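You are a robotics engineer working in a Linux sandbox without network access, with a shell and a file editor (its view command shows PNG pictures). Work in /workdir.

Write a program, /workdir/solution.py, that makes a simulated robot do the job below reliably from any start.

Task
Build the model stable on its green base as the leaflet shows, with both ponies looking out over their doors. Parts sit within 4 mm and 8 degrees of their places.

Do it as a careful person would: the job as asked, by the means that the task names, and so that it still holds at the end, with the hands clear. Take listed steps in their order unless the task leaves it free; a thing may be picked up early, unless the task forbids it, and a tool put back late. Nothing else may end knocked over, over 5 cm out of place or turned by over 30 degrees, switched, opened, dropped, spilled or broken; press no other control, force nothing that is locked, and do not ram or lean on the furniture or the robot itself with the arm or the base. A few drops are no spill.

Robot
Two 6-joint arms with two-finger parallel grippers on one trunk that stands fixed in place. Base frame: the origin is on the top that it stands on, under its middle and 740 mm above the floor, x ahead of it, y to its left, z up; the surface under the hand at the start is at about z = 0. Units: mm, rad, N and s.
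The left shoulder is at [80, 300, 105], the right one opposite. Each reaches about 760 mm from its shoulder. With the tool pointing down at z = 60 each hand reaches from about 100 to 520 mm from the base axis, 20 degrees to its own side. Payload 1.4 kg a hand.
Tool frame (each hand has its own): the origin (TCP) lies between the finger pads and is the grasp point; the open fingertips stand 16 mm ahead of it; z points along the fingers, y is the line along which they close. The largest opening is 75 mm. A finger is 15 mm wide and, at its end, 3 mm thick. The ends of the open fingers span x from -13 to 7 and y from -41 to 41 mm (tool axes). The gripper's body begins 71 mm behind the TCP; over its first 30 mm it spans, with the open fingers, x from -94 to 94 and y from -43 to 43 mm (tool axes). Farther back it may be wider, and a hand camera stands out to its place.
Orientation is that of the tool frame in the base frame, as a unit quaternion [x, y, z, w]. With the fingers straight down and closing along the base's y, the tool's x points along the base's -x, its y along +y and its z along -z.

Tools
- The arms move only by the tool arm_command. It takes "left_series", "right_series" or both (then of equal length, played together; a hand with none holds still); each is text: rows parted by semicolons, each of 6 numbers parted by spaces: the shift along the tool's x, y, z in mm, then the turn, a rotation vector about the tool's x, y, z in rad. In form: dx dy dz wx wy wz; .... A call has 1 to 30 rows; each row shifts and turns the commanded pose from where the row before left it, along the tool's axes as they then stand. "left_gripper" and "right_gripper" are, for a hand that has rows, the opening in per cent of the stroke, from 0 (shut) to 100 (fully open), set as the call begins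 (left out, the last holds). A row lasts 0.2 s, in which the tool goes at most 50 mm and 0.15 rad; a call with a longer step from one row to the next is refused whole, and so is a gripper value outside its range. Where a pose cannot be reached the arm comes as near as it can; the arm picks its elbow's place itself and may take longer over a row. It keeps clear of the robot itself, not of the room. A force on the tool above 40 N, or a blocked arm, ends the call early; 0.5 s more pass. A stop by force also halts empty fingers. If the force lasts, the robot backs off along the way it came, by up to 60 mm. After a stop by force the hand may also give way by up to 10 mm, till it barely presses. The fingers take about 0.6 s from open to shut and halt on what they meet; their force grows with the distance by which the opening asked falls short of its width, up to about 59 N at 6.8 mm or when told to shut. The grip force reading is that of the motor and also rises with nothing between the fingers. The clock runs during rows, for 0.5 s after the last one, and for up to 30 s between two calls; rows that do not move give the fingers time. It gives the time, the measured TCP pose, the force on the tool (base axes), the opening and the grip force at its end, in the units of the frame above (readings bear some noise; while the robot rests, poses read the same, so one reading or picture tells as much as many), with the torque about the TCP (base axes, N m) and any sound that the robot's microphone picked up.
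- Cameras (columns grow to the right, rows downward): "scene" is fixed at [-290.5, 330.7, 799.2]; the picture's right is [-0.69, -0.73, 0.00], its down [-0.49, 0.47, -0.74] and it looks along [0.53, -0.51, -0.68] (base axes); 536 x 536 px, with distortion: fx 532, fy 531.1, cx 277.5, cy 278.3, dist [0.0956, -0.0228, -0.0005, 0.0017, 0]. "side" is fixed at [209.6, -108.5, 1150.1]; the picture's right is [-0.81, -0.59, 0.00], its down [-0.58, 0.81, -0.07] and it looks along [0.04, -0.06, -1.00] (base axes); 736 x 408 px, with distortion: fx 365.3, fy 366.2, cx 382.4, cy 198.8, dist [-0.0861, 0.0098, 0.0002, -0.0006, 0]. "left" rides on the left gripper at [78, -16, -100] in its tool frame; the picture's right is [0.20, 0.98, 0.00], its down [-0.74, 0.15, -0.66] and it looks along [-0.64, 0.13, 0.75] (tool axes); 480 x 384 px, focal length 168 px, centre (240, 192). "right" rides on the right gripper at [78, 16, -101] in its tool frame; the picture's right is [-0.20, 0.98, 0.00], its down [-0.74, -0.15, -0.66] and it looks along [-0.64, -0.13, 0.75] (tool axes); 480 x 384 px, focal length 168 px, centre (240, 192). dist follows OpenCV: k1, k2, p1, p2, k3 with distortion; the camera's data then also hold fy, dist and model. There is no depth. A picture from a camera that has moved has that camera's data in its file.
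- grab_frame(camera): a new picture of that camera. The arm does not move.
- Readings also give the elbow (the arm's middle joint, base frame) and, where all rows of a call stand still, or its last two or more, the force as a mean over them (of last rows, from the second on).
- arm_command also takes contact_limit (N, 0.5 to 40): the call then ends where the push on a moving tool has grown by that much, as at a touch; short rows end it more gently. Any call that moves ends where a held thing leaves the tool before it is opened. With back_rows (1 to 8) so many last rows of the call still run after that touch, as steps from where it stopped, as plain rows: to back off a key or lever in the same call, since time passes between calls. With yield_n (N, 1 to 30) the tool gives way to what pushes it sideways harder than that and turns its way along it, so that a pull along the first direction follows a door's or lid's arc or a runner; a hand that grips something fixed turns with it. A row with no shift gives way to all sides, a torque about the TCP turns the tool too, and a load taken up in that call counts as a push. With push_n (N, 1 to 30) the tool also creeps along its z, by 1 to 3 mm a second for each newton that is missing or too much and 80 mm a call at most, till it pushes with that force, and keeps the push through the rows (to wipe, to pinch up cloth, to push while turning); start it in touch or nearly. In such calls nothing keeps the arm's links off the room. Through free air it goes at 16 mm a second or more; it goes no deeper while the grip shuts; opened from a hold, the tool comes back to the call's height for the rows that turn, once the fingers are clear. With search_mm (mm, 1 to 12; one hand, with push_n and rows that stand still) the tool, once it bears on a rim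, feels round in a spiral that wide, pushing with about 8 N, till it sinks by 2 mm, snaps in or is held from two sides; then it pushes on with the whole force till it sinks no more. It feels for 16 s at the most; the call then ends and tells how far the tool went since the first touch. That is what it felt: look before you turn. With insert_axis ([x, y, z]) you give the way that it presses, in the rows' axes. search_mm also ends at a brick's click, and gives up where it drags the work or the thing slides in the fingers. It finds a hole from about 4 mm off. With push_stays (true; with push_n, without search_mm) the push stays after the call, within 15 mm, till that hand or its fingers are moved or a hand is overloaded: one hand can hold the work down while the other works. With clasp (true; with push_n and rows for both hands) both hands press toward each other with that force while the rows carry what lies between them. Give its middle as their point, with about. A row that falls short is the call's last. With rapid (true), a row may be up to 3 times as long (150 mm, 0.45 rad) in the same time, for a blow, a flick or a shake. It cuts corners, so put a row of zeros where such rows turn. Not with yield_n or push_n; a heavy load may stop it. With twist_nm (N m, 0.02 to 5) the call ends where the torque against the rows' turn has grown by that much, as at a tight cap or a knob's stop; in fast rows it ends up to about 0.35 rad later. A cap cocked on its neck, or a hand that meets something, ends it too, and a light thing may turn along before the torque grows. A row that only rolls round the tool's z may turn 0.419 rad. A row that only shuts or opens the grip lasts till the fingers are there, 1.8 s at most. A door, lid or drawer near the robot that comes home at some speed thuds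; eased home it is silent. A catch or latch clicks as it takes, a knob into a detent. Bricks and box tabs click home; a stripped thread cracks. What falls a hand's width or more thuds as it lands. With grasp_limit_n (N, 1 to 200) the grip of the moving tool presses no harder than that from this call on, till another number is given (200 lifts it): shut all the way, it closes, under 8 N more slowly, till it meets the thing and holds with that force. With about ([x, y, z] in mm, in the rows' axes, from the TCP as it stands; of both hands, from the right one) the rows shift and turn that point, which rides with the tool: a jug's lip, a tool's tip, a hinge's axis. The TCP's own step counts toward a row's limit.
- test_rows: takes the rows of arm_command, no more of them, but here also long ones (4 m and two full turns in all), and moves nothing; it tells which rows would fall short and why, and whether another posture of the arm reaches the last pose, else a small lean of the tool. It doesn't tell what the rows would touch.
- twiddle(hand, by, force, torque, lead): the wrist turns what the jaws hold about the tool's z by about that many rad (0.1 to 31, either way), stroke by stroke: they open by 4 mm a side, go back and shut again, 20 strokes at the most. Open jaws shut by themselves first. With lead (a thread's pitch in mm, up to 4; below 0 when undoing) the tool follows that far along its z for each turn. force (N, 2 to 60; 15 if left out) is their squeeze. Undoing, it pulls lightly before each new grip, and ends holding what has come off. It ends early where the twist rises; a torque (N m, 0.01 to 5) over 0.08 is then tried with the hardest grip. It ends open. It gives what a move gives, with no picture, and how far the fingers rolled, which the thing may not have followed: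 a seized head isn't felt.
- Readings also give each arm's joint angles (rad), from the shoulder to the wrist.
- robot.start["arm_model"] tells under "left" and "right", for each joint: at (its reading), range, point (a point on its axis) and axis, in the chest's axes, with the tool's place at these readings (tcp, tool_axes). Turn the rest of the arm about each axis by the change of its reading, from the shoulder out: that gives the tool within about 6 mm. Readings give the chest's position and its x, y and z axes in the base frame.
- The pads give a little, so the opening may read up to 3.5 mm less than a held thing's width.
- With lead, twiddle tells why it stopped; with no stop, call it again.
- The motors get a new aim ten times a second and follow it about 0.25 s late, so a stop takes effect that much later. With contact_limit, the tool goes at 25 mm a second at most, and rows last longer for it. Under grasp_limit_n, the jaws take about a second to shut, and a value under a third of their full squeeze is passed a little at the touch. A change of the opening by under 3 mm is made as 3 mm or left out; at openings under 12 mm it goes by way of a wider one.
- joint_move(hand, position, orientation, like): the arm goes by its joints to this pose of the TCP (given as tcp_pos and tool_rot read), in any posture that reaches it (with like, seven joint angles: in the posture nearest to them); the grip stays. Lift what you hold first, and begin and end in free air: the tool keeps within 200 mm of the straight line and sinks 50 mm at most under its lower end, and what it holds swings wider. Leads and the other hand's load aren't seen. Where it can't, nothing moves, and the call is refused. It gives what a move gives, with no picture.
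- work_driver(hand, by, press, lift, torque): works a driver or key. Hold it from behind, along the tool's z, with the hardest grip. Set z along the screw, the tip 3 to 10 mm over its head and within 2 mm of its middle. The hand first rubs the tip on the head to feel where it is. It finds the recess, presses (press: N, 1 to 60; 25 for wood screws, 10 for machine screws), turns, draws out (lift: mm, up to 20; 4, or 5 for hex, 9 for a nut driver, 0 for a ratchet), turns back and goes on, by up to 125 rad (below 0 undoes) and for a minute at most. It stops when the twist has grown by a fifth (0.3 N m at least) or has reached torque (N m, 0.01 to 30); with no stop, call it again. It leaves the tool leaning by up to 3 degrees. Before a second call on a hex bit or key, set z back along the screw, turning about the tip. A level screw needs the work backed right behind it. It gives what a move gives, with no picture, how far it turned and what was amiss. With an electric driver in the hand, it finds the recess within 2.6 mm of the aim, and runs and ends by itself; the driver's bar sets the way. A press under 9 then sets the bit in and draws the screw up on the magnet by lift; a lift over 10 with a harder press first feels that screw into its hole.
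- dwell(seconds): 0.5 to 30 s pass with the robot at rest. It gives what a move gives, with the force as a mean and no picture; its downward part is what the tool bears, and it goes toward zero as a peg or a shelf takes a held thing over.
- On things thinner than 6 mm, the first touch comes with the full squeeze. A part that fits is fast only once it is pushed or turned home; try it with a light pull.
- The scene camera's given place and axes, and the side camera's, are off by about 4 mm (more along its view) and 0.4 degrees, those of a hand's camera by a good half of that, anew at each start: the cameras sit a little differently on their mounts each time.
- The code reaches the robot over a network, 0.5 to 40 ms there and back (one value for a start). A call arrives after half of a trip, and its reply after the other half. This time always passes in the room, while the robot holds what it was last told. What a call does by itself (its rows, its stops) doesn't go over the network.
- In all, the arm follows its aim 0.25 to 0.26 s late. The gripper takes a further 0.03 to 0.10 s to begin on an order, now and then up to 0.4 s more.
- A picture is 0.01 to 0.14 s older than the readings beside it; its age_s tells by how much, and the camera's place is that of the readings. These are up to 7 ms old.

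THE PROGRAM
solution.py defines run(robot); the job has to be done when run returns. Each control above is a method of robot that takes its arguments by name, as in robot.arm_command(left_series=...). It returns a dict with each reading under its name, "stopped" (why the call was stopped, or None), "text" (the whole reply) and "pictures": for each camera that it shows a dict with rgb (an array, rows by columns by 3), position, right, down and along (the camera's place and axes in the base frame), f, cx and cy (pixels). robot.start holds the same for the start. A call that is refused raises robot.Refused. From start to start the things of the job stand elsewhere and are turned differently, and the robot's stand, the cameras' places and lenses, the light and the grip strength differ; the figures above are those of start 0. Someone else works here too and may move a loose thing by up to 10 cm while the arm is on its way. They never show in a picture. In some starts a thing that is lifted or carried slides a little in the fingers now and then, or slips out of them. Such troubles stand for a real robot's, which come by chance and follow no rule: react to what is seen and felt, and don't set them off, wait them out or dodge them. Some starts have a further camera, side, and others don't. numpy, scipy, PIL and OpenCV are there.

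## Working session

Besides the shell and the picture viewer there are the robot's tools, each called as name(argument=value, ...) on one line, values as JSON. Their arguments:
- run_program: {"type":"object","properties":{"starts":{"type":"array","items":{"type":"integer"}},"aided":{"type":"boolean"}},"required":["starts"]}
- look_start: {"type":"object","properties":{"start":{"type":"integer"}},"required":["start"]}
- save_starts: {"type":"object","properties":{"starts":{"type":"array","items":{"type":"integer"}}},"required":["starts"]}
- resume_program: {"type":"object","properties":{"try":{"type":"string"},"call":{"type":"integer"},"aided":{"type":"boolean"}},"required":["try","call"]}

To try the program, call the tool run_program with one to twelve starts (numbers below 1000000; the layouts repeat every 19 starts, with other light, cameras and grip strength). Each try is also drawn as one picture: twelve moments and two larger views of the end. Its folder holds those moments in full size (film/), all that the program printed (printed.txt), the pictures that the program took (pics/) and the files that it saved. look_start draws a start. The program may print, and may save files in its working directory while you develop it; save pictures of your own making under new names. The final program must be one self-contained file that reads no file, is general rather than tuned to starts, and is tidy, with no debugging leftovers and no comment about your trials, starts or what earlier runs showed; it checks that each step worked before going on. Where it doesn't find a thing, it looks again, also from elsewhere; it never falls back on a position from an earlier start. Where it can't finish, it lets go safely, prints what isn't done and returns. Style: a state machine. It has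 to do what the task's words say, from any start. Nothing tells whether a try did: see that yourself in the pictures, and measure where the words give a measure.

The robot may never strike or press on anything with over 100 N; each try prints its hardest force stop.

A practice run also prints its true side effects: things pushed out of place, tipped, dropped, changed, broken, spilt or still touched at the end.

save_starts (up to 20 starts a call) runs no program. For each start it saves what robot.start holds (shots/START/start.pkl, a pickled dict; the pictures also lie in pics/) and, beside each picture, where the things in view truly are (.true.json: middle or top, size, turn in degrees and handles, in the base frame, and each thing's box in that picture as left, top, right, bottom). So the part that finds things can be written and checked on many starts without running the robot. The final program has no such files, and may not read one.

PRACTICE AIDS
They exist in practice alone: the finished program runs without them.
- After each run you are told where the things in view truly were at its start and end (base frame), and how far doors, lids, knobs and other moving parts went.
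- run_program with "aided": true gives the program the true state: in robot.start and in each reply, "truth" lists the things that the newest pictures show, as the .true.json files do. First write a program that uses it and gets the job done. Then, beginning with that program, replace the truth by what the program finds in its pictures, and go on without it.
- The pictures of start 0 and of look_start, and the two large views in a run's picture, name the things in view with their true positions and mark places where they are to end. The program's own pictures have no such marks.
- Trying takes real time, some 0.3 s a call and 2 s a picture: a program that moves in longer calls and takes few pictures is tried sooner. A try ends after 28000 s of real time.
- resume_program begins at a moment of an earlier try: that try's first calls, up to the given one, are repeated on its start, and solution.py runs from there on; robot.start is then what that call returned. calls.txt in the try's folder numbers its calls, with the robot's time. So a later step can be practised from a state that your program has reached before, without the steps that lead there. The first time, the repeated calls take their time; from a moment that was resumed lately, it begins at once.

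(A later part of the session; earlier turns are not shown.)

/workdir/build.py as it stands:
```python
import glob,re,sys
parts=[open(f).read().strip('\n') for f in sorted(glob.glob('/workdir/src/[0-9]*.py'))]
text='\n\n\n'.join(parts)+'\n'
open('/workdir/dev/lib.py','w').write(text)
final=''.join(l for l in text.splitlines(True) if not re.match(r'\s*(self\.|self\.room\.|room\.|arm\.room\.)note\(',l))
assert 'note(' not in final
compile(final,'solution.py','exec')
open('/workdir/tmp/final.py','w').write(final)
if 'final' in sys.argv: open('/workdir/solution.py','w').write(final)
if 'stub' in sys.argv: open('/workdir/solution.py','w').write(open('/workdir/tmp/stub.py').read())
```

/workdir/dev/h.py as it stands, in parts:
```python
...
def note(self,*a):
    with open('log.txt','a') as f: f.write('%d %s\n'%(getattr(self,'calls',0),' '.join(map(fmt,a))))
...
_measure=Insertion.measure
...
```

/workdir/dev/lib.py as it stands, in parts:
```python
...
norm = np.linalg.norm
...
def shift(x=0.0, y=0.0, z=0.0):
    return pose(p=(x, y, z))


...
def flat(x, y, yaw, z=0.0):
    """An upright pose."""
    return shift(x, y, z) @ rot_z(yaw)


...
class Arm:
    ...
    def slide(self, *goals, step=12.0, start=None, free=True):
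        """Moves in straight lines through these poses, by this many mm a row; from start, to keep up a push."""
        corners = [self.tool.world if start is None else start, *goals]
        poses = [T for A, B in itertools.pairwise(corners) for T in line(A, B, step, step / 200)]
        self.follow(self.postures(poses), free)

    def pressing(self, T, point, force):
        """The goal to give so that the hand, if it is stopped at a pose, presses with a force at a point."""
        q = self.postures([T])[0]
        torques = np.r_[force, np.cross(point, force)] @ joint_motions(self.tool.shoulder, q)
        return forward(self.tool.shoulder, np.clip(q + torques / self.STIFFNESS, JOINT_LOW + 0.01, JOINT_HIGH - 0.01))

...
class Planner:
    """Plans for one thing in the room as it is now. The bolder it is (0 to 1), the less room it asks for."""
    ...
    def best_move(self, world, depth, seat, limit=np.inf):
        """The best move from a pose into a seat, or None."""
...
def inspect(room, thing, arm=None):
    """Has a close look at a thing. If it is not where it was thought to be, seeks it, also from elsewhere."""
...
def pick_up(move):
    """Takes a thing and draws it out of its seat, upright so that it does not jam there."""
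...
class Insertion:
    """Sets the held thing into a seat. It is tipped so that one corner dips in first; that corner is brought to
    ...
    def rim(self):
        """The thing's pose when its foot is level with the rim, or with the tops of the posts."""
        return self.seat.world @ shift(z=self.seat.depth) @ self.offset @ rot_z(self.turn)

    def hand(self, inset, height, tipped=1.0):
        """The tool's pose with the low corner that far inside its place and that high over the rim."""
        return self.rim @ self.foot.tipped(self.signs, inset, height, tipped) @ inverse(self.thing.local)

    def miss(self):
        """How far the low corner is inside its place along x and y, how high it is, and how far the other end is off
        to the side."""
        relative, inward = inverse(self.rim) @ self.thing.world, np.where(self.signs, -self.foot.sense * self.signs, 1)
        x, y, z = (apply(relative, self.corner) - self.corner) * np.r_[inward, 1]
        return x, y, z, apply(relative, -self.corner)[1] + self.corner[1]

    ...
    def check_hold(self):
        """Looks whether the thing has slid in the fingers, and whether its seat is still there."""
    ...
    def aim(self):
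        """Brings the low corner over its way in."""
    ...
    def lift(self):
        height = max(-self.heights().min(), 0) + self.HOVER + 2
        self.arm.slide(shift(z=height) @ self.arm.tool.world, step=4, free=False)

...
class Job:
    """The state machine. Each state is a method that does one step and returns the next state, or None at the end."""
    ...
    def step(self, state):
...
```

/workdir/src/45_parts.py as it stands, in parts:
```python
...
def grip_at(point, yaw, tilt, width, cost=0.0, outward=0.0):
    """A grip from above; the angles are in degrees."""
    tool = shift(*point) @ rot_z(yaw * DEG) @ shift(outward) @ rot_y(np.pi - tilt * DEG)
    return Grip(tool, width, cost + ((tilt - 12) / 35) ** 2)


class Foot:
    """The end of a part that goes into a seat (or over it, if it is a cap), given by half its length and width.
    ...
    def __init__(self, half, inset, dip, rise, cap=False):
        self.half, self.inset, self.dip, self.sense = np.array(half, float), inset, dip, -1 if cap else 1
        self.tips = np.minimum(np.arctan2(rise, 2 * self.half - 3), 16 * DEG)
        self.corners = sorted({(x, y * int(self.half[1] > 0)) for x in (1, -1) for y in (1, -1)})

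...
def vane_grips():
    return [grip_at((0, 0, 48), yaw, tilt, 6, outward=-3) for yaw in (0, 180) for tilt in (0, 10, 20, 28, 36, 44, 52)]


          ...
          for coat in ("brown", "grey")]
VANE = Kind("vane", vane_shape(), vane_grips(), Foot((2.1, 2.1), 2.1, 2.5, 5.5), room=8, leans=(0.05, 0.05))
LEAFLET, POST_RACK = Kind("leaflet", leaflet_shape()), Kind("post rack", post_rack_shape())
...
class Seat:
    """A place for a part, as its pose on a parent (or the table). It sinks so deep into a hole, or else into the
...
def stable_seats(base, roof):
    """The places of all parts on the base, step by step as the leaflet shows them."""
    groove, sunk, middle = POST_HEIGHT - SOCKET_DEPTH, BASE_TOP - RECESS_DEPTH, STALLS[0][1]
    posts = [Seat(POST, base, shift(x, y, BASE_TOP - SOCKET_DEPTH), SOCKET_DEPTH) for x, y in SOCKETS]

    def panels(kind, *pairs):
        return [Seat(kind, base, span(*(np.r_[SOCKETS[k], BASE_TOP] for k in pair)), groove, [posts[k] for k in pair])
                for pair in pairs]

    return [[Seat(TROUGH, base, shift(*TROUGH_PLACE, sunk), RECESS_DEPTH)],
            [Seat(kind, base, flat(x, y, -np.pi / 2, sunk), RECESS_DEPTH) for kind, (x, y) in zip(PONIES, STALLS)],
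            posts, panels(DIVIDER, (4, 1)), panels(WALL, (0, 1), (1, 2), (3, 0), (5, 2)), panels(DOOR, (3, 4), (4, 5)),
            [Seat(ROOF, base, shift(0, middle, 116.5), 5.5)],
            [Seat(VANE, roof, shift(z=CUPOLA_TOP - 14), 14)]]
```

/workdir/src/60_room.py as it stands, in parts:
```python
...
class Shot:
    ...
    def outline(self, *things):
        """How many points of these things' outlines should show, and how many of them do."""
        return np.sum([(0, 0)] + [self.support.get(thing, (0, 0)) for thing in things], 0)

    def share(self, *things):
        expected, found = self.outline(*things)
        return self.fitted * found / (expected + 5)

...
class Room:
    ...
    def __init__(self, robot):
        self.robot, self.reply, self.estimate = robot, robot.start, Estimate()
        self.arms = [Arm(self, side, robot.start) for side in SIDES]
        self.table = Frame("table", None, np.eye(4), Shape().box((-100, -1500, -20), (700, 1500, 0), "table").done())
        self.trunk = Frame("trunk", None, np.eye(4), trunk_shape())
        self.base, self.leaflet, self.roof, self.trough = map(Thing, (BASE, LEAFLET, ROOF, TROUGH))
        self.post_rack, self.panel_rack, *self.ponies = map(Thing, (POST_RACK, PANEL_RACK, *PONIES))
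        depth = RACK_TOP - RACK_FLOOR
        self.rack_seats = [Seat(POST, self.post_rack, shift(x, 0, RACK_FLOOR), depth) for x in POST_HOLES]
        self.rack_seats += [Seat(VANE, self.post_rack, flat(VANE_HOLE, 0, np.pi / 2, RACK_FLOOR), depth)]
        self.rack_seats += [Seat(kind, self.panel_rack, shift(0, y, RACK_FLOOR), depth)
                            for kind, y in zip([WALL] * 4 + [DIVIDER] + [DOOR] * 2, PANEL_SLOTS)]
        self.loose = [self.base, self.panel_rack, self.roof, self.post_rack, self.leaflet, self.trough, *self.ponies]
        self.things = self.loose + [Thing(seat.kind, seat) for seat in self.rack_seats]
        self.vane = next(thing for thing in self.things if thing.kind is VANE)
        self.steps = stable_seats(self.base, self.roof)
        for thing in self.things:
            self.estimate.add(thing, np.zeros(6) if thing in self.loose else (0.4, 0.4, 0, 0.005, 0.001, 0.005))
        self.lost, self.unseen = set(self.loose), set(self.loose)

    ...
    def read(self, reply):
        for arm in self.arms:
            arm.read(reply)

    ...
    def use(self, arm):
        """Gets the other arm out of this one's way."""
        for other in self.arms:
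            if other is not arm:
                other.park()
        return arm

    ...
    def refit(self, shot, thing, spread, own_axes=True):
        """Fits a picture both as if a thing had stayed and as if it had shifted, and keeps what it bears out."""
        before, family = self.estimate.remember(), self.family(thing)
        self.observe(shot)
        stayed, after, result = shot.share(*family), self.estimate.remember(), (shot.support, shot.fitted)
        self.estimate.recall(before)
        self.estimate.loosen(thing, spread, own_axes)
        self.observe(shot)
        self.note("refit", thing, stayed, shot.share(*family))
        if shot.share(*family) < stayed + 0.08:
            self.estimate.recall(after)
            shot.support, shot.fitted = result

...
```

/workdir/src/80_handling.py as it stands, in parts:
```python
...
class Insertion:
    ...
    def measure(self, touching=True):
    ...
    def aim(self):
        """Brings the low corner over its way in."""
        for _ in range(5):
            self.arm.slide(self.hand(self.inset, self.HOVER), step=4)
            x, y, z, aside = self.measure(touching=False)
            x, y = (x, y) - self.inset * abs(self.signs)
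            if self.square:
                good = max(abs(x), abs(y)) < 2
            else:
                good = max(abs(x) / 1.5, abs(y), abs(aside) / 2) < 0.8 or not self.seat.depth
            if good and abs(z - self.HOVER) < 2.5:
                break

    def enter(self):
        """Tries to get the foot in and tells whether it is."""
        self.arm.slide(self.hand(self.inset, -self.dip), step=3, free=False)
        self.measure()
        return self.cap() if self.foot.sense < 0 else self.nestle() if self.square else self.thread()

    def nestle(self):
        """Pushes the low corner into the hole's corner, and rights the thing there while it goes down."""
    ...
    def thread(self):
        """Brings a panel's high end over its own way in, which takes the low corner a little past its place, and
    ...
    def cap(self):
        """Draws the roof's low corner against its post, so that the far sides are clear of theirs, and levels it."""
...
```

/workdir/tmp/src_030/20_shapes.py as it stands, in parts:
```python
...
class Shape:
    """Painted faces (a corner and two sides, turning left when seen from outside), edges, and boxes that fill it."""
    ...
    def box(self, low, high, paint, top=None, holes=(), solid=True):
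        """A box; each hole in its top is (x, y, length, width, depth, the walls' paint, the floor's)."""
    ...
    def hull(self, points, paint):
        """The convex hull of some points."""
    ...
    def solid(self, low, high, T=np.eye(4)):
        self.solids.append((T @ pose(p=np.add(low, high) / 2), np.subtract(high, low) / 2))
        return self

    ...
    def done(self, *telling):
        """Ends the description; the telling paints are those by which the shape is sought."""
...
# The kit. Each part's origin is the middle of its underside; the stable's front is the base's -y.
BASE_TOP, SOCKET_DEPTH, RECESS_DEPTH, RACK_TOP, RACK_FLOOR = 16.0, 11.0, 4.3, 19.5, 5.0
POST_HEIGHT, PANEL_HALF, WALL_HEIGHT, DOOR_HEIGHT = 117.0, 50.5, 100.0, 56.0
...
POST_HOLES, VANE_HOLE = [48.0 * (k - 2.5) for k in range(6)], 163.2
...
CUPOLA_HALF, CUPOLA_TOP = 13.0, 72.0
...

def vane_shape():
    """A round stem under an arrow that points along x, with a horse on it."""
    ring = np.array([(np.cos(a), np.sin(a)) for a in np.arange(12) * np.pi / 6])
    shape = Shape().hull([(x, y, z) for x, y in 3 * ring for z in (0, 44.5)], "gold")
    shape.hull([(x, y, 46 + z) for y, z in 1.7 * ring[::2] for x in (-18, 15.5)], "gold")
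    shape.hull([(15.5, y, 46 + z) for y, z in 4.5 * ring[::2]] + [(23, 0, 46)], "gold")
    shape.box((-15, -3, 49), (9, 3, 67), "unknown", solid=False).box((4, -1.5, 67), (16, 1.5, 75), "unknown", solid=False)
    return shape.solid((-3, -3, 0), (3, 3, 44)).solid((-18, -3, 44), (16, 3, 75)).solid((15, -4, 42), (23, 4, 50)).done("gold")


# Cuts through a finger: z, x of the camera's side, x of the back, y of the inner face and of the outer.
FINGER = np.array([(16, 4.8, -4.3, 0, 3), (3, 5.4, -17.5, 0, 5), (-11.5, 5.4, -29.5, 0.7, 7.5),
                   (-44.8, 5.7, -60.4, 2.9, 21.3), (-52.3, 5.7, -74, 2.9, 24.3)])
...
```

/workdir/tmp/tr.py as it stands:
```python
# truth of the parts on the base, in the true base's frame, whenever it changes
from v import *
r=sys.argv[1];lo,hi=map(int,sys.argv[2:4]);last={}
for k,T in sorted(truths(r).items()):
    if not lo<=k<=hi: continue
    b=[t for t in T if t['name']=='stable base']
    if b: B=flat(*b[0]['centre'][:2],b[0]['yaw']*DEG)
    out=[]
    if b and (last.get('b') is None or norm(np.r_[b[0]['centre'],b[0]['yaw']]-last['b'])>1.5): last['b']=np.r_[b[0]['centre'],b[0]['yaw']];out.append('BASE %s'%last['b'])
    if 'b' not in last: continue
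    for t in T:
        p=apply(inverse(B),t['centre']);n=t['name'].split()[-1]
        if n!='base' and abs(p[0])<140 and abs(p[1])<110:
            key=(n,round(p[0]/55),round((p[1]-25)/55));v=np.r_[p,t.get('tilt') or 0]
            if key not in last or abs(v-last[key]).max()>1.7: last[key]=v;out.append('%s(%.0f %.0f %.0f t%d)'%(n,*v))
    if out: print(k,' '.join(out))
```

View /workdir/tmp/m.png

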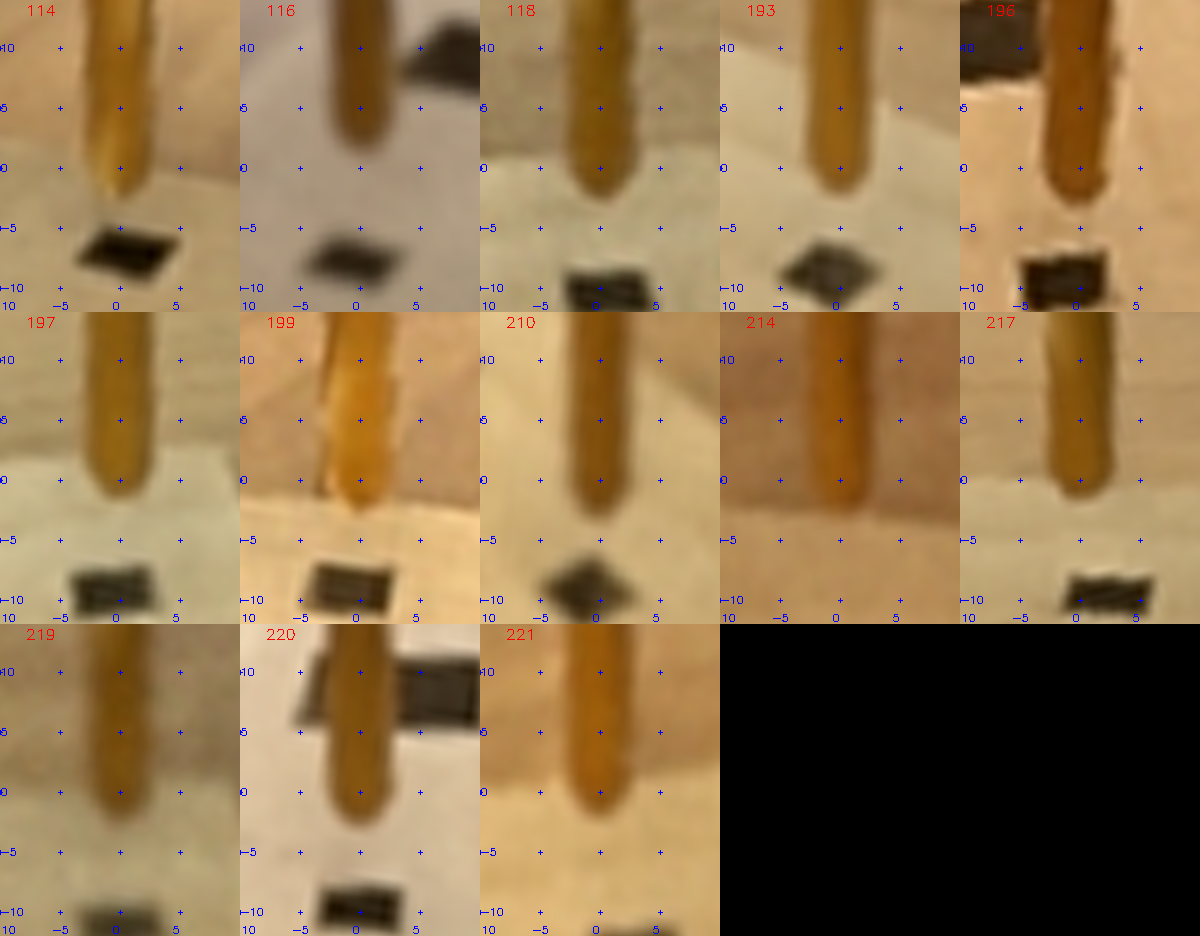

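```bash
cd /workdir; cp -r src tmp/src_031; grep -h "left vane" runs/029*/log.txt runs/03[01]*/log.txt | cut -c1-60; grep -n "VANE_HOLE" src/20_shapes.py; python - <<'E'
import re
p='src/20_shapes.py';s=open(p).read()
a=s.index("def vane_shape");b=s.index("# Cuts through a finger")
s=s[:a]+'''def vane_shape():
    """A stem with a round end under an arrow that points along x, with a horse on it."""
    ring = np.array([(np.sin(a), np.cos(a)) for a in np.arange(6) * np.pi / 3])
    end = list(itertools.product((-1.4, 1.4), (-1.6, 1.6), [0.5]))
    shape = Shape().hull(end + [(x, y, z) for x, y in (3.2, 3) * ring for z in (2.7, 46.5)], "gold")
    shape.hull([(x, y, 48 + z) for z, y in 1.7 * ring for x in (-18, 15.5)], "gold")
    shape.hull([(15.5, y, 48 + z) for z, y in 4.5 * ring] + [(23, 0, 48)], "gold")
    shape.box((-15, -3, 51), (9, 3, 69), "unknown", solid=False).box((4, -1.5, 69), (16, 1.5, 77), "unknown", solid=False)
    return shape.solid((-3, -3, 0), (3, 3, 46)).solid((-18, -3, 46), (16, 3, 77)).solid((15, -4, 44), (23, 4, 52)).done("gold")


'''+s[b:]
s=s.replace("BASE_TOP, SOCKET_DEPTH, RECESS_DEPTH, RACK_TOP, RACK_FLOOR = 16.0, 11.0, 4.3, 19.5, 5.0","BASE_TOP, SOCKET_DEPTH, RECESS_DEPTH, RACK_TOP, RACK_FLOOR, VANE_DEPTH = 16.0, 11.0, 4.3, 19.5, 5.0, 16.3")
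open(p,'w').write(s)
p='src/45_parts.py';s=open(p).read()
s=s.replace("grip_at((0, 0, 48), yaw","grip_at((0, 0, 50), yaw")
s=s.replace("shift(z=CUPOLA_TOP - 14), 14)","shift(z=CUPOLA_TOP - VANE_DEPTH), VANE_DEPTH)")
s=s.replace("Foot((2.1, 2.1), 2.1, 2.5, 5.5)","Foot((0, 0), 0, 5, 0)")
s=s.replace("sorted({(x, y * int(self.half[1] > 0)) for x in (1, -1) for y in (1, -1)})","list(itertools.product(*((-1, 1) if size else (0,) for size in half)))")
open(p,'w').write(s)
p='src/60_room.py';s=open(p).read()
s=s.replace("flat(VANE_HOLE, 0, np.pi / 2, RACK_FLOOR), depth)]","flat(VANE_HOLE, 0, np.pi / 2, RACK_TOP - VANE_DEPTH), VANE_DEPTH)]")
s=s.replace("        if shot.share(*family) < stayed + 0.08:","        if shot.share(*family) < stayed + 0.07 + 2 / (shot.outline(*family)[0] + 5):")
open(p,'w').write(s)
E
python build.py
cat > solution.py <<'E'
import sys; sys.path.insert(0,'/workdir/dev')
from h import *
def run(robot):
    job=Job(robot);R=job.room
    st=job.survey
    while st.__name__ in('survey','recover'): st=job.step(st)
    v=R.vane;inspect(R,v);P=Planner(R,v);seat=Seat(VANE,v.seat.parent,v.seat.local,v.seat.depth)
    mv=P.best_move(v.world,seat.depth,seat)
    if mv is None: print('no move');return
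    R.use(mv.arm);pick_up(mv);arm=mv.arm
    for n in range(24):
        I=Insertion(mv);var=n%3
        arm.slide(shift(*R.estimate.random.normal(size=2)*6)@I.hand(0,25))
        arm.slide(I.hand(0,15));I.check_hold();I.aim()
        out=[np.round(I.miss()[:3],1).tolist()]
        dip=(5,3,5)[var]
        arm.slide(I.hand(0,-dip),step=2,free=False)
        for k in range(4):
            m=np.array(_measure(I)[:3]);out.append(np.round(m,1).tolist())
            if m[2]<-3.5 or k==3: break
            goal=I.hand(0,-5 if m[2]<-1.5 else -dip)
            if var==2: goal=arm.pressing(goal,I.rim[:3,3],-0.6*I.rim[:3,:2]@m[:2]/norm(m[:2]))
            arm.slide(goal,step=2,free=False)
        R.note('TRIAL',var,'IN' if m[2]<-3.5 else 'OUT',out)
        I.lift()
    Insertion(mv).run()
from h import _measure
E
```

```text
661 left vane [0.0 -0.1 0.0 0.1 0.0 0.0] 5 3
740 left vane [-0.0 -0.3 -0.0 0.1 -0.0 0.0] 5 2
789 left vane [1.4 -3.1 -2.2 0.7 -0.6 0.8] 16 13
791 left vane [0.2 -1.5 -4.6 0.3 -0.2 -0.1] 11 8
886 left vane [0.0 0.3 -0.1 0.3 0.1 0.0] 29 24
745 left vane [-0.3 -0.3 -0.6 -0.8 -0.2 -1.4] 35 26
953 left vane [-0.1 -0.2 -0.3 2.1 -0.2 1.2] 7 5
871 left vane [1.2 1.0 -0.9 1.4 4.3 -0.5] 10 8
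959 left vane [0.2 0.4 -0.0 -1.2 0.3 0.4] 33 21
769 left vane [-0.1 1.0 -0.0 -0.8 -0.1 -0.0] 6 6
890 left vane [0.1 0.6 -0.0 -0.4 0.1 -0.1] 25 15
796 left vane [0.0 0.3 0.0 -0.1 0.0 0.0] 3 3
703 left vane [0.0 0.2 0.0 0.2 -0.0 0.0] 13 12
781 left vane [0.1 0.5 -0.0 -0.5 0.0 -0.1] 26 14
843 left vane [1.6 0.6 2.1 1.7 3.3 0.2] 17 11
957 left vane [0.0 -0.0 -0.0 0.0 0.0 -0.0] 27 10
1054 left vane [-0.0 0.0 0.0 -0.2 -0.0 0.0] 9 6
1056 left vane [0.9 0.1 -2.5 0.2 0.2 0.0] 10 9
809 left vane [-0.1 0.5 0.0 0.6 0.0 0.0] 42 36
856 left vane [0.0 0.2 0.0 -0.1 0.0 0.0] 6 5
858 left vane [0.8 -0.1 -2.6 -0.3 0.2 -0.0] 21 18
870 left vane [-0.0 -0.3 -0.4 2.1 0.0 0.0] 8 8
1106 left vane [0.0 0.4 0.2 -0.1 -0.1 -0.1] 21 18
1144 left vane [-0.1 0.8 0.2 -0.9 -0.2 0.3] 30 18
798 left vane [0.0 0.2 -0.0 -0.2 0.0 -0.0] 7 4
800 left vane [-0.0 0.1 -0.3 -0.8 -0.6 0.1] 44 34
108:POST_HOLES, VANE_HOLE = [48.0 * (k - 2.5) for k in range(6)], 163.2
122:    holes = [(x, 0, 20.4, 20.4, depth, "hole", "hole") for x in POST_HOLES] + [(VANE_HOLE, 0, 7.4, 7.4, depth, "hole", "hole")]
```

run_program(starts=[210,217,219,221], aided=true)

```text
start 210: the program ran to its end; ended at 95 s after 35 calls; force stops 0; side effects: none; picture: runs/032_start210/film.png
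truly, at the start (base frame, mm): stable base middle [279.0, -263.0, 8.0], turned -160.0 degrees; grooved post middle [427.0, 248.0, 64.0], turned -97.0 degrees; grooved post middle [420.0, 201.0, 64.0], turned -97.0 degrees; grooved post middle [414.0, 153.0, 64.0], turned -97.0 degrees; grooved post middle [408.0, 106.0, 64.0], turned -97.0 degrees; grooved post middle [402.0, 58.0, 64.0], turned -97.0 degrees; grooved post middle [396.0, 10.0, 64.0], turned -97.0 degrees; red wall middle [287.0, 186.0, 55.0], turned -9.0 degrees; red wall middle [281.0, 147.0, 55.0], turned -9.0 degrees; red wall middle [275.0, 109.0, 55.0], turned -9.0 degrees; red wall middle [270.0, 70.0, 55.0], turned -9.0 degrees; stall divider middle [264.0, 31.0, 55.0], turned -9.0 degrees; green half door middle [258.0, -7.0, 33.0], turned -9.0 degrees; green half door middle [252.0, -46.0, 33.0], turned -9.0 degrees; brown pony middle [240.0, -471.0, 39.0], turned 30.0 degrees; grey pony middle [290.0, -578.0, 39.0], turned 31.0 degrees
truly, at the end (base frame, mm): stable base middle [279.0, -263.0, 8.0], turned -160.0 degrees; grooved post middle [427.0, 248.0, 64.0], turned -97.0 degrees; grooved post middle [420.0, 201.0, 64.0], turned -97.0 degrees; grooved post middle [414.0, 153.0, 64.0], turned -97.0 degrees; grooved post middle [408.0, 106.0, 64.0], turned -97.0 degrees; grooved post middle [402.0, 58.0, 64.0], turned -97.0 degrees; grooved post middle [396.0, 10.0, 64.0], turned -97.0 degrees; red wall middle [287.0, 186.0, 55.0], turned -9.0 degrees; red wall middle [281.0, 147.0, 55.0], turned -9.0 degrees; red wall middle [275.0, 109.0, 55.0], turned -9.0 degrees; red wall middle [270.0, 70.0, 55.0], turned -9.0 degrees; stall divider middle [264.0, 31.0, 55.0], turned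 -9.0 degrees; green half door middle [258.0, -7.0, 33.0], turned -9.0 degrees; green half door middle [252.0, -46.0, 33.0], turned -9.0 degrees; brown pony middle [240.0, -471.0, 39.0], turned 30.0 degrees; grey pony middle [290.0, -578.0, 39.0], turned 31.0 degrees
no move

start 217: the program ran to its end; ended at 330 s after 320 calls; force stops 0; side effects: none; picture: runs/032_start217/film.png
truly, at the start (base frame, mm): stable base middle [279.0, 204.0, 8.0], turned -86.0 degrees; grooved post middle [328.0, 670.0, 64.0], turned -86.0 degrees; grooved post middle [331.0, 622.0, 64.0], turned -86.0 degrees; grooved post middle [334.0, 574.0, 64.0], turned -86.0 degrees; grooved post middle [337.0, 526.0, 64.0], turned -86.0 degrees; grooved post middle [340.0, 478.0, 64.0], turned -86.0 degrees; grooved post middle [343.0, 430.0, 64.0], turned -86.0 degrees; red wall middle [170.0, 623.0, 55.0], turned 13.0 degrees; red wall middle [179.0, 585.0, 55.0], turned 13.0 degrees; red wall middle [188.0, 547.0, 55.0], turned 13.0 degrees; red wall middle [196.0, 509.0, 55.0], turned 13.0 degrees; stall divider middle [205.0, 471.0, 55.0], turned 13.0 degrees; green half door middle [214.0, 433.0, 33.0], turned 13.0 degrees; green half door middle [223.0, 395.0, 33.0], turned 13.0 degrees; brown pony middle [333.0, -12.0, 39.0], turned -135.0 degrees; grey pony middle [83.0, 105.0, 39.0], turned 176.0 degrees
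truly, at the end (base frame, mm): stable base middle [279.0, 204.0, 8.0], turned -86.0 degrees; grooved post middle [331.0, 667.0, 64.0], turned -90.0 degrees; grooved post middle [331.0, 619.0, 64.0], turned -90.0 degrees; grooved post middle [330.0, 571.0, 64.0], turned -90.0 degrees; grooved post middle [330.0, 523.0, 64.0], turned -90.0 degrees; grooved post middle [330.0, 475.0, 64.0], turned -90.0 degrees; grooved post middle [330.0, 427.0, 64.0], turned -90.0 degrees; red wall middle [170.0, 623.0, 55.0], turned 13.0 degrees; red wall middle [179.0, 585.0, 55.0], turned 13.0 degrees; red wall middle [188.0, 547.0, 55.0], turned 13.0 degrees; red wall middle [196.0, 509.0, 55.0], turned 13.0 degrees; stall divider middle [205.0, 471.0, 55.0], turned 13.0 degrees; green half door middle [214.0, 433.0, 33.0], turned 13.0 degrees; green half door middle [223.0, 395.0, 33.0], turned 13.0 degrees; brown pony middle [333.0, -12.0, 39.0], turned -135.0 degrees; grey pony middle [83.0, 105.0, 39.0], turned 176.0 degrees

start 219: the program ran to its end; ended at 97 s after 35 calls; force stops 0; side effects: none; picture: runs/032_start219/film.png
truly, at the start (base frame, mm): stable base middle [332.0, -263.0, 8.0], turned 88.0 degrees; grooved post middle [479.0, 190.0, 64.0], turned -107.0 degrees; grooved post middle [466.0, 144.0, 64.0], turned -107.0 degrees; grooved post middle [452.0, 98.0, 64.0], turned -107.0 degrees; grooved post middle [438.0, 52.0, 64.0], turned -107.0 degrees; grooved post middle [424.0, 6.0, 64.0], turned -107.0 degrees; grooved post middle [410.0, -40.0, 64.0], turned -107.0 degrees; red wall middle [253.0, 192.0, 55.0], turned 7.0 degrees; red wall middle [258.0, 154.0, 55.0], turned 7.0 degrees; red wall middle [262.0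, 115.0, 55.0], turned 7.0 degrees; red wall middle [267.0, 76.0, 55.0], turned 7.0 degrees; stall divider middle [271.0, 37.0, 55.0], turned 7.0 degrees; green half door middle [276.0, -1.0, 33.0], turned 7.0 degrees; green half door middle [280.0, -40.0, 33.0], turned 7.0 degrees; brown pony middle [208.0, -491.0, 39.0], turned -25.0 degrees; grey pony middle [349.0, -654.0, 39.0], turned 37.0 degrees
truly, at the end (base frame, mm): stable base middle [332.0, -263.0, 8.0], turned 88.0 degrees; grooved post middle [479.0, 190.0, 64.0], turned -107.0 degrees; grooved post middle [466.0, 144.0, 64.0], turned -107.0 degrees; grooved post middle [452.0, 98.0, 64.0], turned -107.0 degrees; grooved post middle [438.0, 52.0, 64.0], turned -107.0 degrees; grooved post middle [424.0, 6.0, 64.0], turned -107.0 degrees; grooved post middle [410.0, -40.0, 64.0], turned -107.0 degrees; red wall middle [253.0, 192.0, 55.0], turned 7.0 degrees; red wall middle [258.0, 154.0, 55.0], turned 7.0 degrees; red wall middle [262.0, 115.0, 55.0], turned 7.0 degrees; red wall middle [267.0, 76.0, 55.0], turned 7.0 degrees; stall divider middle [271.0, 37.0, 55.0], turned 7.0 degrees; green half door middle [276.0, -1.0, 33.0], turned 7.0 degrees; green half door middle [280.0, -40.0, 33.0], turned 7.0 degrees; brown pony middle [208.0, -491.0, 39.0], turned -25.0 degrees; grey pony middle [349.0, -654.0, 39.0], turned 37.0 degrees
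no move

start 221: the program ran to its end; ended at 364 s after 392 calls; force stops 0; side effects: none; picture: runs/032_start221/film.png
truly, at the start (base frame, mm): stable base middle [271.0, -263.0, 8.0], turned 11.0 degrees; grooved post middle [449.0, 172.0, 64.0], turned -94.0 degrees; grooved post middle [446.0, 124.0, 64.0], turned -94.0 degrees; grooved post middle [443.0, 76.0, 64.0], turned -94.0 degrees; grooved post middle [439.0, 29.0, 64.0], turned -94.0 degrees; grooved post middle [436.0, -19.0, 64.0], turned -94.0 degrees; grooved post middle [433.0, -67.0, 64.0], turned -94.0 degrees; red wall middle [205.0, 143.0, 55.0], turned 19.0 degrees; red wall middle [218.0, 106.0, 55.0], turned 19.0 degrees; red wall middle [231.0, 70.0, 55.0], turned 19.0 degrees; red wall middle [244.0, 33.0, 55.0], turned 19.0 degrees; stall divider middle [256.0, -4.0, 55.0], turned 19.0 degrees; green half door middle [269.0, -41.0, 33.0], turned 19.0 degrees; green half door middle [282.0, -78.0, 33.0], turned 19.0 degrees; brown pony middle [475.0, -288.0, 39.0], turned 3.0 degrees; grey pony middle [271.0, -548.0, 39.0], turned -122.0 degrees
truly, at the end (base frame, mm): stable base middle [271.0, -263.0, 8.0], turned 11.0 degrees; grooved post middle [454.0, 174.0, 64.0], turned -99.0 degrees; grooved post middle [447.0, 127.0, 64.0], turned -99.0 degrees; grooved post middle [439.0, 79.0, 64.0], turned -99.0 degrees; grooved post middle [432.0, 32.0, 64.0], turned -99.0 degrees; grooved post middle [424.0, -16.0, 64.0], turned -99.0 degrees; grooved post middle [417.0, -63.0, 64.0], turned -99.0 degrees; red wall middle [205.0, 143.0, 55.0], turned 19.0 degrees; red wall middle [218.0, 106.0, 55.0], turned 19.0 degrees; red wall middle [231.0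, 70.0, 55.0], turned 19.0 degrees; red wall middle [244.0, 33.0, 55.0], turned 19.0 degrees; stall divider middle [256.0, -4.0, 55.0], turned 19.0 degrees; green half door middle [269.0, -41.0, 33.0], turned 19.0 degrees; green half door middle [282.0, -76.0, 33.0], turned 19.0 degrees; brown pony middle [475.0, -288.0, 39.0], turned 3.0 degrees; grey pony middle [271.0, -548.0, 39.0], turned -122.0 degrees
```

```bash
cd /workdir; cp solution.py tmp/exp_vane.py; for s in 217 221; do grep -h "TRIAL\|TRACK\|in hand\|CRASH" runs/032_start$s/log.txt | sed 's/, / /g' | sort -k3,3 -s | cut -c1-140; grep hold runs/032_start$s/log.txt | awk 'NR%6==1'; done
```

```text
55 TRIAL 0 IN [[-1.0 0.8 3.8] [-0.8 0.2 -6.1]]
85 TRIAL 0 IN [[0.4 -0.4 4.5] [-0.5 -0.5 -4.5]]
131 TRIAL 0 IN [[-0.3 0.7 4.9] [-0.0 -0.3 -5.4]]
161 TRIAL 0 IN [[-0.7 -0.3 4.1] [-0.5 -0.2 -4.7]]
189 TRIAL 0 IN [[-1.1 0.4 3.6] [0.4 0.5 -4.7]]
213 TRIAL 0 IN [[0.3 0.6 5.5] [-0.1 0.5 -4.7]]
245 TRIAL 0 IN [[-0.7 -0.5 5.1] [-0.1 -0.1 -5.2]]
277 TRIAL 0 IN [[-1.0 0.2 3.3] [-0.6 -0.6 -6.4]]
67 TRIAL 1 IN [[0.5 -0.7 5.5] [-0.7 -0.6 -2.2] [-0.4 -0.3 -3.1] [0.4 0.0 -4.2]]
97 TRIAL 1 IN [[-0.2 0.8 4.3] [-0.8 -0.7 -2.1] [-0.0 -0.5 -5.0]]
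143 TRIAL 1 IN [[0.1 -0.4 4.6] [0.7 0.2 -2.5] [-0.6 0.7 -5.8]]
171 TRIAL 1 IN [[-0.1 -0.8 5.0] [0.1 -0.5 -2.6] [-0.6 -0.4 -5.7]]
197 TRIAL 1 IN [[-0.4 -0.2 3.3] [0.5 0.2 -3.5]]
223 TRIAL 1 IN [[-0.3 -0.8 4.5] [0.4 0.3 -3.2] [0.5 0.4 -5.7]]
261 TRIAL 1 IN [[-0.9 0.2 4.7] [1.1 -0.7 -2.0] [-0.5 -0.5 -5.6]]
285 TRIAL 1 IN [[-0.1 -0.3 3.3] [0.4 0.7 -4.0]]
77 TRIAL 2 IN [[-0.3 0.6 3.8] [-0.7 0.7 -5.0]]
115 TRIAL 2 IN [[1.6 -1.1 6.5] [1.6 1.5 -1.4] [-0.8 -0.3 -5.6]]
151 TRIAL 2 IN [[-0.5 -0.0 4.1] [0.4 -0.1 -4.2]]
181 TRIAL 2 IN [[-1.2 0.6 3.6] [-0.1 0.4 -4.2]]
205 TRIAL 2 IN [[-0.6 -0.4 3.8] [0.3 0.7 -5.8]]
231 TRIAL 2 IN [[-0.2 0.5 4.2] [-0.0 0.7 -5.6]]
269 TRIAL 2 IN [[-0.4 0.4 5.3] [0.8 -0.4 -3.6]]
295 TRIAL 2 IN [[0.5 -0.5 3.7] [-0.7 -0.3 -5.2]]
48 in hand vane [0.3 0.1 -0.0 -0.3 0.2 0.3] 36 33 opening 4.5
51 hold [38.0 0.4 33.0 0.1 -127.8 0.4] 33 31 405 383
119 hold [37.9 0.2 33.0 -0.2 -127.4 0.0] 32 31 373 345
185 hold [37.9 0.1 33.1 -0.2 -126.9 -0.2] 31 28 360 341
235 hold [37.9 0.1 33.2 -0.1 -126.9 -0.2] 31 29 352 335
299 hold [37.9 0.0 33.3 -0.1 -126.8 -0.3] 31 30 395 372
69 TRIAL 0 OUT [[-0.0 -0.4 4.1] [-0.3 0.3 -2.6] [-0.7 -0.4 -3.4] [-0.2 -0.4 -3.2] [0.2 -1.0 -2.7]]
105 TRIAL 0 IN [[-0.5 0.6 5.8] [0.2 -0.2 -4.2]]
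135 TRIAL 0 IN [[0.8 -0.5 4.6] [0.0 -0.0 -5.0]]
175 TRIAL 0 OUT [[-1.1 -0.3 5.4] [2.2 -4.8 -2.3] [2.2 -4.9 -2.3] [2.3 -4.9 -2.2] [2.3 -4.9 -2.2]]
215 TRIAL 0 IN [[-1.0 -0.3 5.3] [0.6 0.6 -3.8]]
251 TRIAL 0 IN [[1.1 0.7 6.6] [1.5 -0.2 -3.7]]
297 TRIAL 0 IN [[0.4 1.6 5.0] [0.2 0.5 -3.6]]
351 TRIAL 0 OUT [[-0.8 0.1 3.9] [0.3 -0.5 -2.4] [0.2 -0.5 -2.4] [0.4 -0.5 -2.5] [0.4 -0.5 -2.5]]
83 TRIAL 1 IN [[0.5 -0.3 5.6] [0.1 0.6 -2.5] [0.3 0.4 -2.7] [-0.5 1.2 -4.5]]
119 TRIAL 1 IN [[-0.1 0.4 4.8] [-0.6 0.6 -2.2] [-0.2 0.4 -6.7]]
145 TRIAL 1 IN [[0.4 0.8 4.8] [-0.2 1.3 -3.2] [0.0 0.9 -6.2]]
197 TRIAL 1 IN [[0.7 0.9 5.0] [1.8 -0.2 0.5] [0.8 -0.7 -2.7] [1.6 -0.6 -3.2] [1.5 0.0 -4.8]]
227 TRIAL 1 IN [[-0.2 -0.4 4.4] [0.9 -0.1 -1.8] [0.5 0.5 -5.3]]
271 TRIAL 1 IN [[-1.7 -0.5 3.0] [-0.7 -0.1 -1.0] [-0.0 -0.7 -2.3] [0.4 -0.0 -5.0]]
315 TRIAL 1 OUT [[-0.9 0.3 2.8] [1.6 -2.5 2.2] [0.0 -0.6 -2.5] [0.1 -0.5 -2.6] [0.1 -0.4 -2.7]]
363 TRIAL 1 IN [[-0.3 -0.3 2.6] [0.3 0.3 -3.2] [0.4 0.3 -3.7]]
95 TRIAL 2 IN [[-0.0 -0.7 7.3] [-0.5 -0.4 -3.0] [0.6 0.9 -3.1] [-0.3 -0.8 -4.4]]
127 TRIAL 2 IN [[-0.5 0.7 5.3] [0.5 0.8 -4.5]]
161 TRIAL 2 IN [[-0.8 1.0 6.4] [0.2 -0.1 -5.2]]
207 TRIAL 2 IN [[-1.0 0.1 4.5] [0.2 -0.6 -3.1] [0.6 1.1 -5.7]]
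239 TRIAL 2 IN [[0.4 -0.3 4.7] [0.7 0.5 -5.8]]
281 TRIAL 2 IN [[-0.2 0.1 5.9] [0.6 -0.3 -2.8] [-0.2 0.6 -7.8]]
333 TRIAL 2 IN [[1.1 -0.6 6.9] [0.4 0.1 -2.7] [0.0 -0.4 -6.9]]
375 TRIAL 2 IN [[-0.0 -0.2 3.6] [0.4 -0.3 -2.8] [0.3 0.9 -6.5]]
52 in hand vane [1.4 -0.1 1.3 0.0 0.1 0.0] 44 36 opening 4.6
55 hold [38.9 -0.1 34.5 0.1 -128.0 0.0] 46 36 410 362
131 hold [37.3 -0.0 35.3 0.1 -128.5 0.1] 42 35 456 418
211 hold [36.3 0.0 35.4 -0.0 -128.6 0.2] 43 35 429 384
285 hold [35.8 0.0 35.0 -0.1 -128.2 0.2] 41 39 406 360
379 hold [35.6 0.1 35.2 -0.2 -128.0 0.2] 41 36 419 378
```

```bash
cd /workdir; python - <<'E'
p='src/80_handling.py';s=open(p).read()
s=s.replace('''        return self.cap() if self.foot.sense < 0 else self.nestle() if self.square else self.thread()
''','''        if self.square:
            return self.cap() if self.foot.sense < 0 else self.nestle()
        return self.thread() if self.signs.any() else self.plunge()

    def plunge(self):
        """Lets a round end find its hole; from the rim it is drawn toward the middle."""
        for _ in range(3):
            x, y, z, _ = self.miss()
            if z < -2 and max(abs(x), abs(y)) < 2:
                return True
            self.arm.slide(self.hand(0, -self.dip), step=2, free=False)
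            self.measure()
        return False
''')
open(p,'w').write(s)
p='src/45_parts.py';s=open(p).read()
s=s.replace("Foot((0, 0), 0, 5, 0)","Foot((0, 0), 0, 6, 0)")
open(p,'w').write(s)
E
python build.py stub
awk '$1>=585 && $1<=620' runs/031_start214/log.txt | grep -v "refit" | cut -c1-130; ./r tmp/tr.py 031_start214 560 640;  awk '$1>=597 && $1<=650' runs/031_start210/log.txt | grep -v "refit\|take" | cut -c1-130
```

```text
585 inspect post 93 88 145 130
585 ===== post [-110.0 -30.0] left True [46.8 0.0 59.9 170.2 -0.0 -58.6] 2.15
585 > pick
590 take post [1.1 2.0 3.9 -0.3 0.2 0.3] 85 56 176 141
592 take post [-1.4 4.2 1.2 0.1 -0.0 0.4] 101 73 157 120
594 take post [0.5 5.1 2.4 -0.0 -0.1 0.4] 116 98 179 153
596 take post [0.5 5.0 2.6 -0.7 -0.1 -0.2] 116 100 179 156
598 take post [4.3 0.9 2.2 -0.2 0.4 0.1] 112 74 170 127
600 take post [4.5 0.9 2.1 -0.1 0.4 0.5] 111 79 169 132
600 TROUBLE the fingers do not get to the post
600 > recover
601 > choose
601 > plan
603 inspect post 93 89 149 144
603 ===== post [-110.0 -30.0] left True [54.7 0.0 52.8 165.7 -0.0 -70.3] 3.27
603 > pick
608 take post [0.8 0.4 -0.3 -0.3 0.7 0.2] 77 56 166 141
610 take post [-2.0 -1.4 3.0 0.1 -0.4 -0.5] 91 54 144 105
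612 take post [2.6 3.1 1.0 -0.4 0.3 0.4] 107 84 171 141
614 take post [1.5 1.2 0.0 -0.1 0.3 0.2] 107 75 169 132
616 opening 17.4
618 in hand post [-1.7 0.1 0.2 -0.5 -0.8 -0.9] 137 118 opening 17.4
618 > place
618 set
618 signs [-1.0 1.0]
562 BASE [299. 198.   8. -59.] post(7 -49 89 t25) post(-110 80 63 t0) post(1 79 63 t0) post(110 -31 63 t0) post(111 79 63 t0) pony(-55 20 51 t0) pony(55 20 51 t0)
564 post(13 -50 77 t23)
568 post(12 -46 79 t23)
570 post(10 -45 79 t23)
572 post(11 -44 71 t24)
574 post(16 -47 72 t23)
576 post(-0 -31 66 t1)
578 post(0 -31 63 t0)
622 post(-100 -51 99 t23)
624 post(-98 -49 77 t23)
626 post(-97 -48 81 t22)
628 post(-97 -48 76 t22)
630 post(-97 -45 79 t22)
632 post(-94 -40 87 t22)
634 post(-98 -45 71 t22)
636 post(-94 -46 69 t23)
638 post(-110 -30 68 t0)
640 post(-113 -30 64 t2)
597 inspect wall 161 151 810 748
597 ===== wall [55.0 80.0] right True [19.5 0.0 53.7 -0.0 -156.0 -0.0] 2.85
597 > pick
612 opening 4.1
614 in hand wall [1.2 -0.3 1.8 0.3 -0.2 0.2] 124 91 opening 4.1
614 > place
614 set
614 signs [-1.0 0.0]
618 hold [20.5 -0.5 55.6 0.5 -156.2 -0.3] 122 92 606 414
620 hover [0.4 -0.4 7.4 -0.8] [-0.1 -5.3 -0.2] top 16.7
622 hover [0.9 0.1 5.6 0.0] [0.1 -5.6 -0.0] top 15.5
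624 hover [2.3 -0.1 4.4 -0.1] [-0.1 -5.9 -0.0] top 14.9
626 dip [2.9 -0.4 -3.6 -0.4] [-0.0 -6.0 -0.0] top 6.9
628 push [-0.9 -0.5 -8.8 0.0] [0.0 -6.0 0.3] top 1.8
630 righted [-2.3 0.2 -17.9 0.0] [-0.0 -5.4 -0.1] top -8.5
632 lower [-1.9 0.6 -41.5 0.7] [0.4 1.0 0.0] top -41.5
634 lower [-2.4 0.6 -72.3 0.9] [-0.0 0.4 0.2] top -72.3
636 lower [-2.9 0.3 -94.9 -0.1] [-0.3 0.5 -0.2] top -94.9
636 STICKS
639 lower [-2.9 0.3 -96.0 -0.6] [-0.3 0.4 -0.6] top -96.0
639 STICKS
642 lower [-2.8 0.0 -96.1 -0.4] [-0.2 0.5 -0.3] top -96.1
642 STICKS
643 RETRY
645 hold [20.7 -0.4 55.6 0.5 -156.0 -0.3] 124 101 618 429
647 hover [5.9 1.7 4.5 1.8] [0.1 -6.1 0.1] top 15.2
649 hover [2.0 -0.3 2.9 -0.3] [0.2 -5.3 -0.0] top 12.2
```

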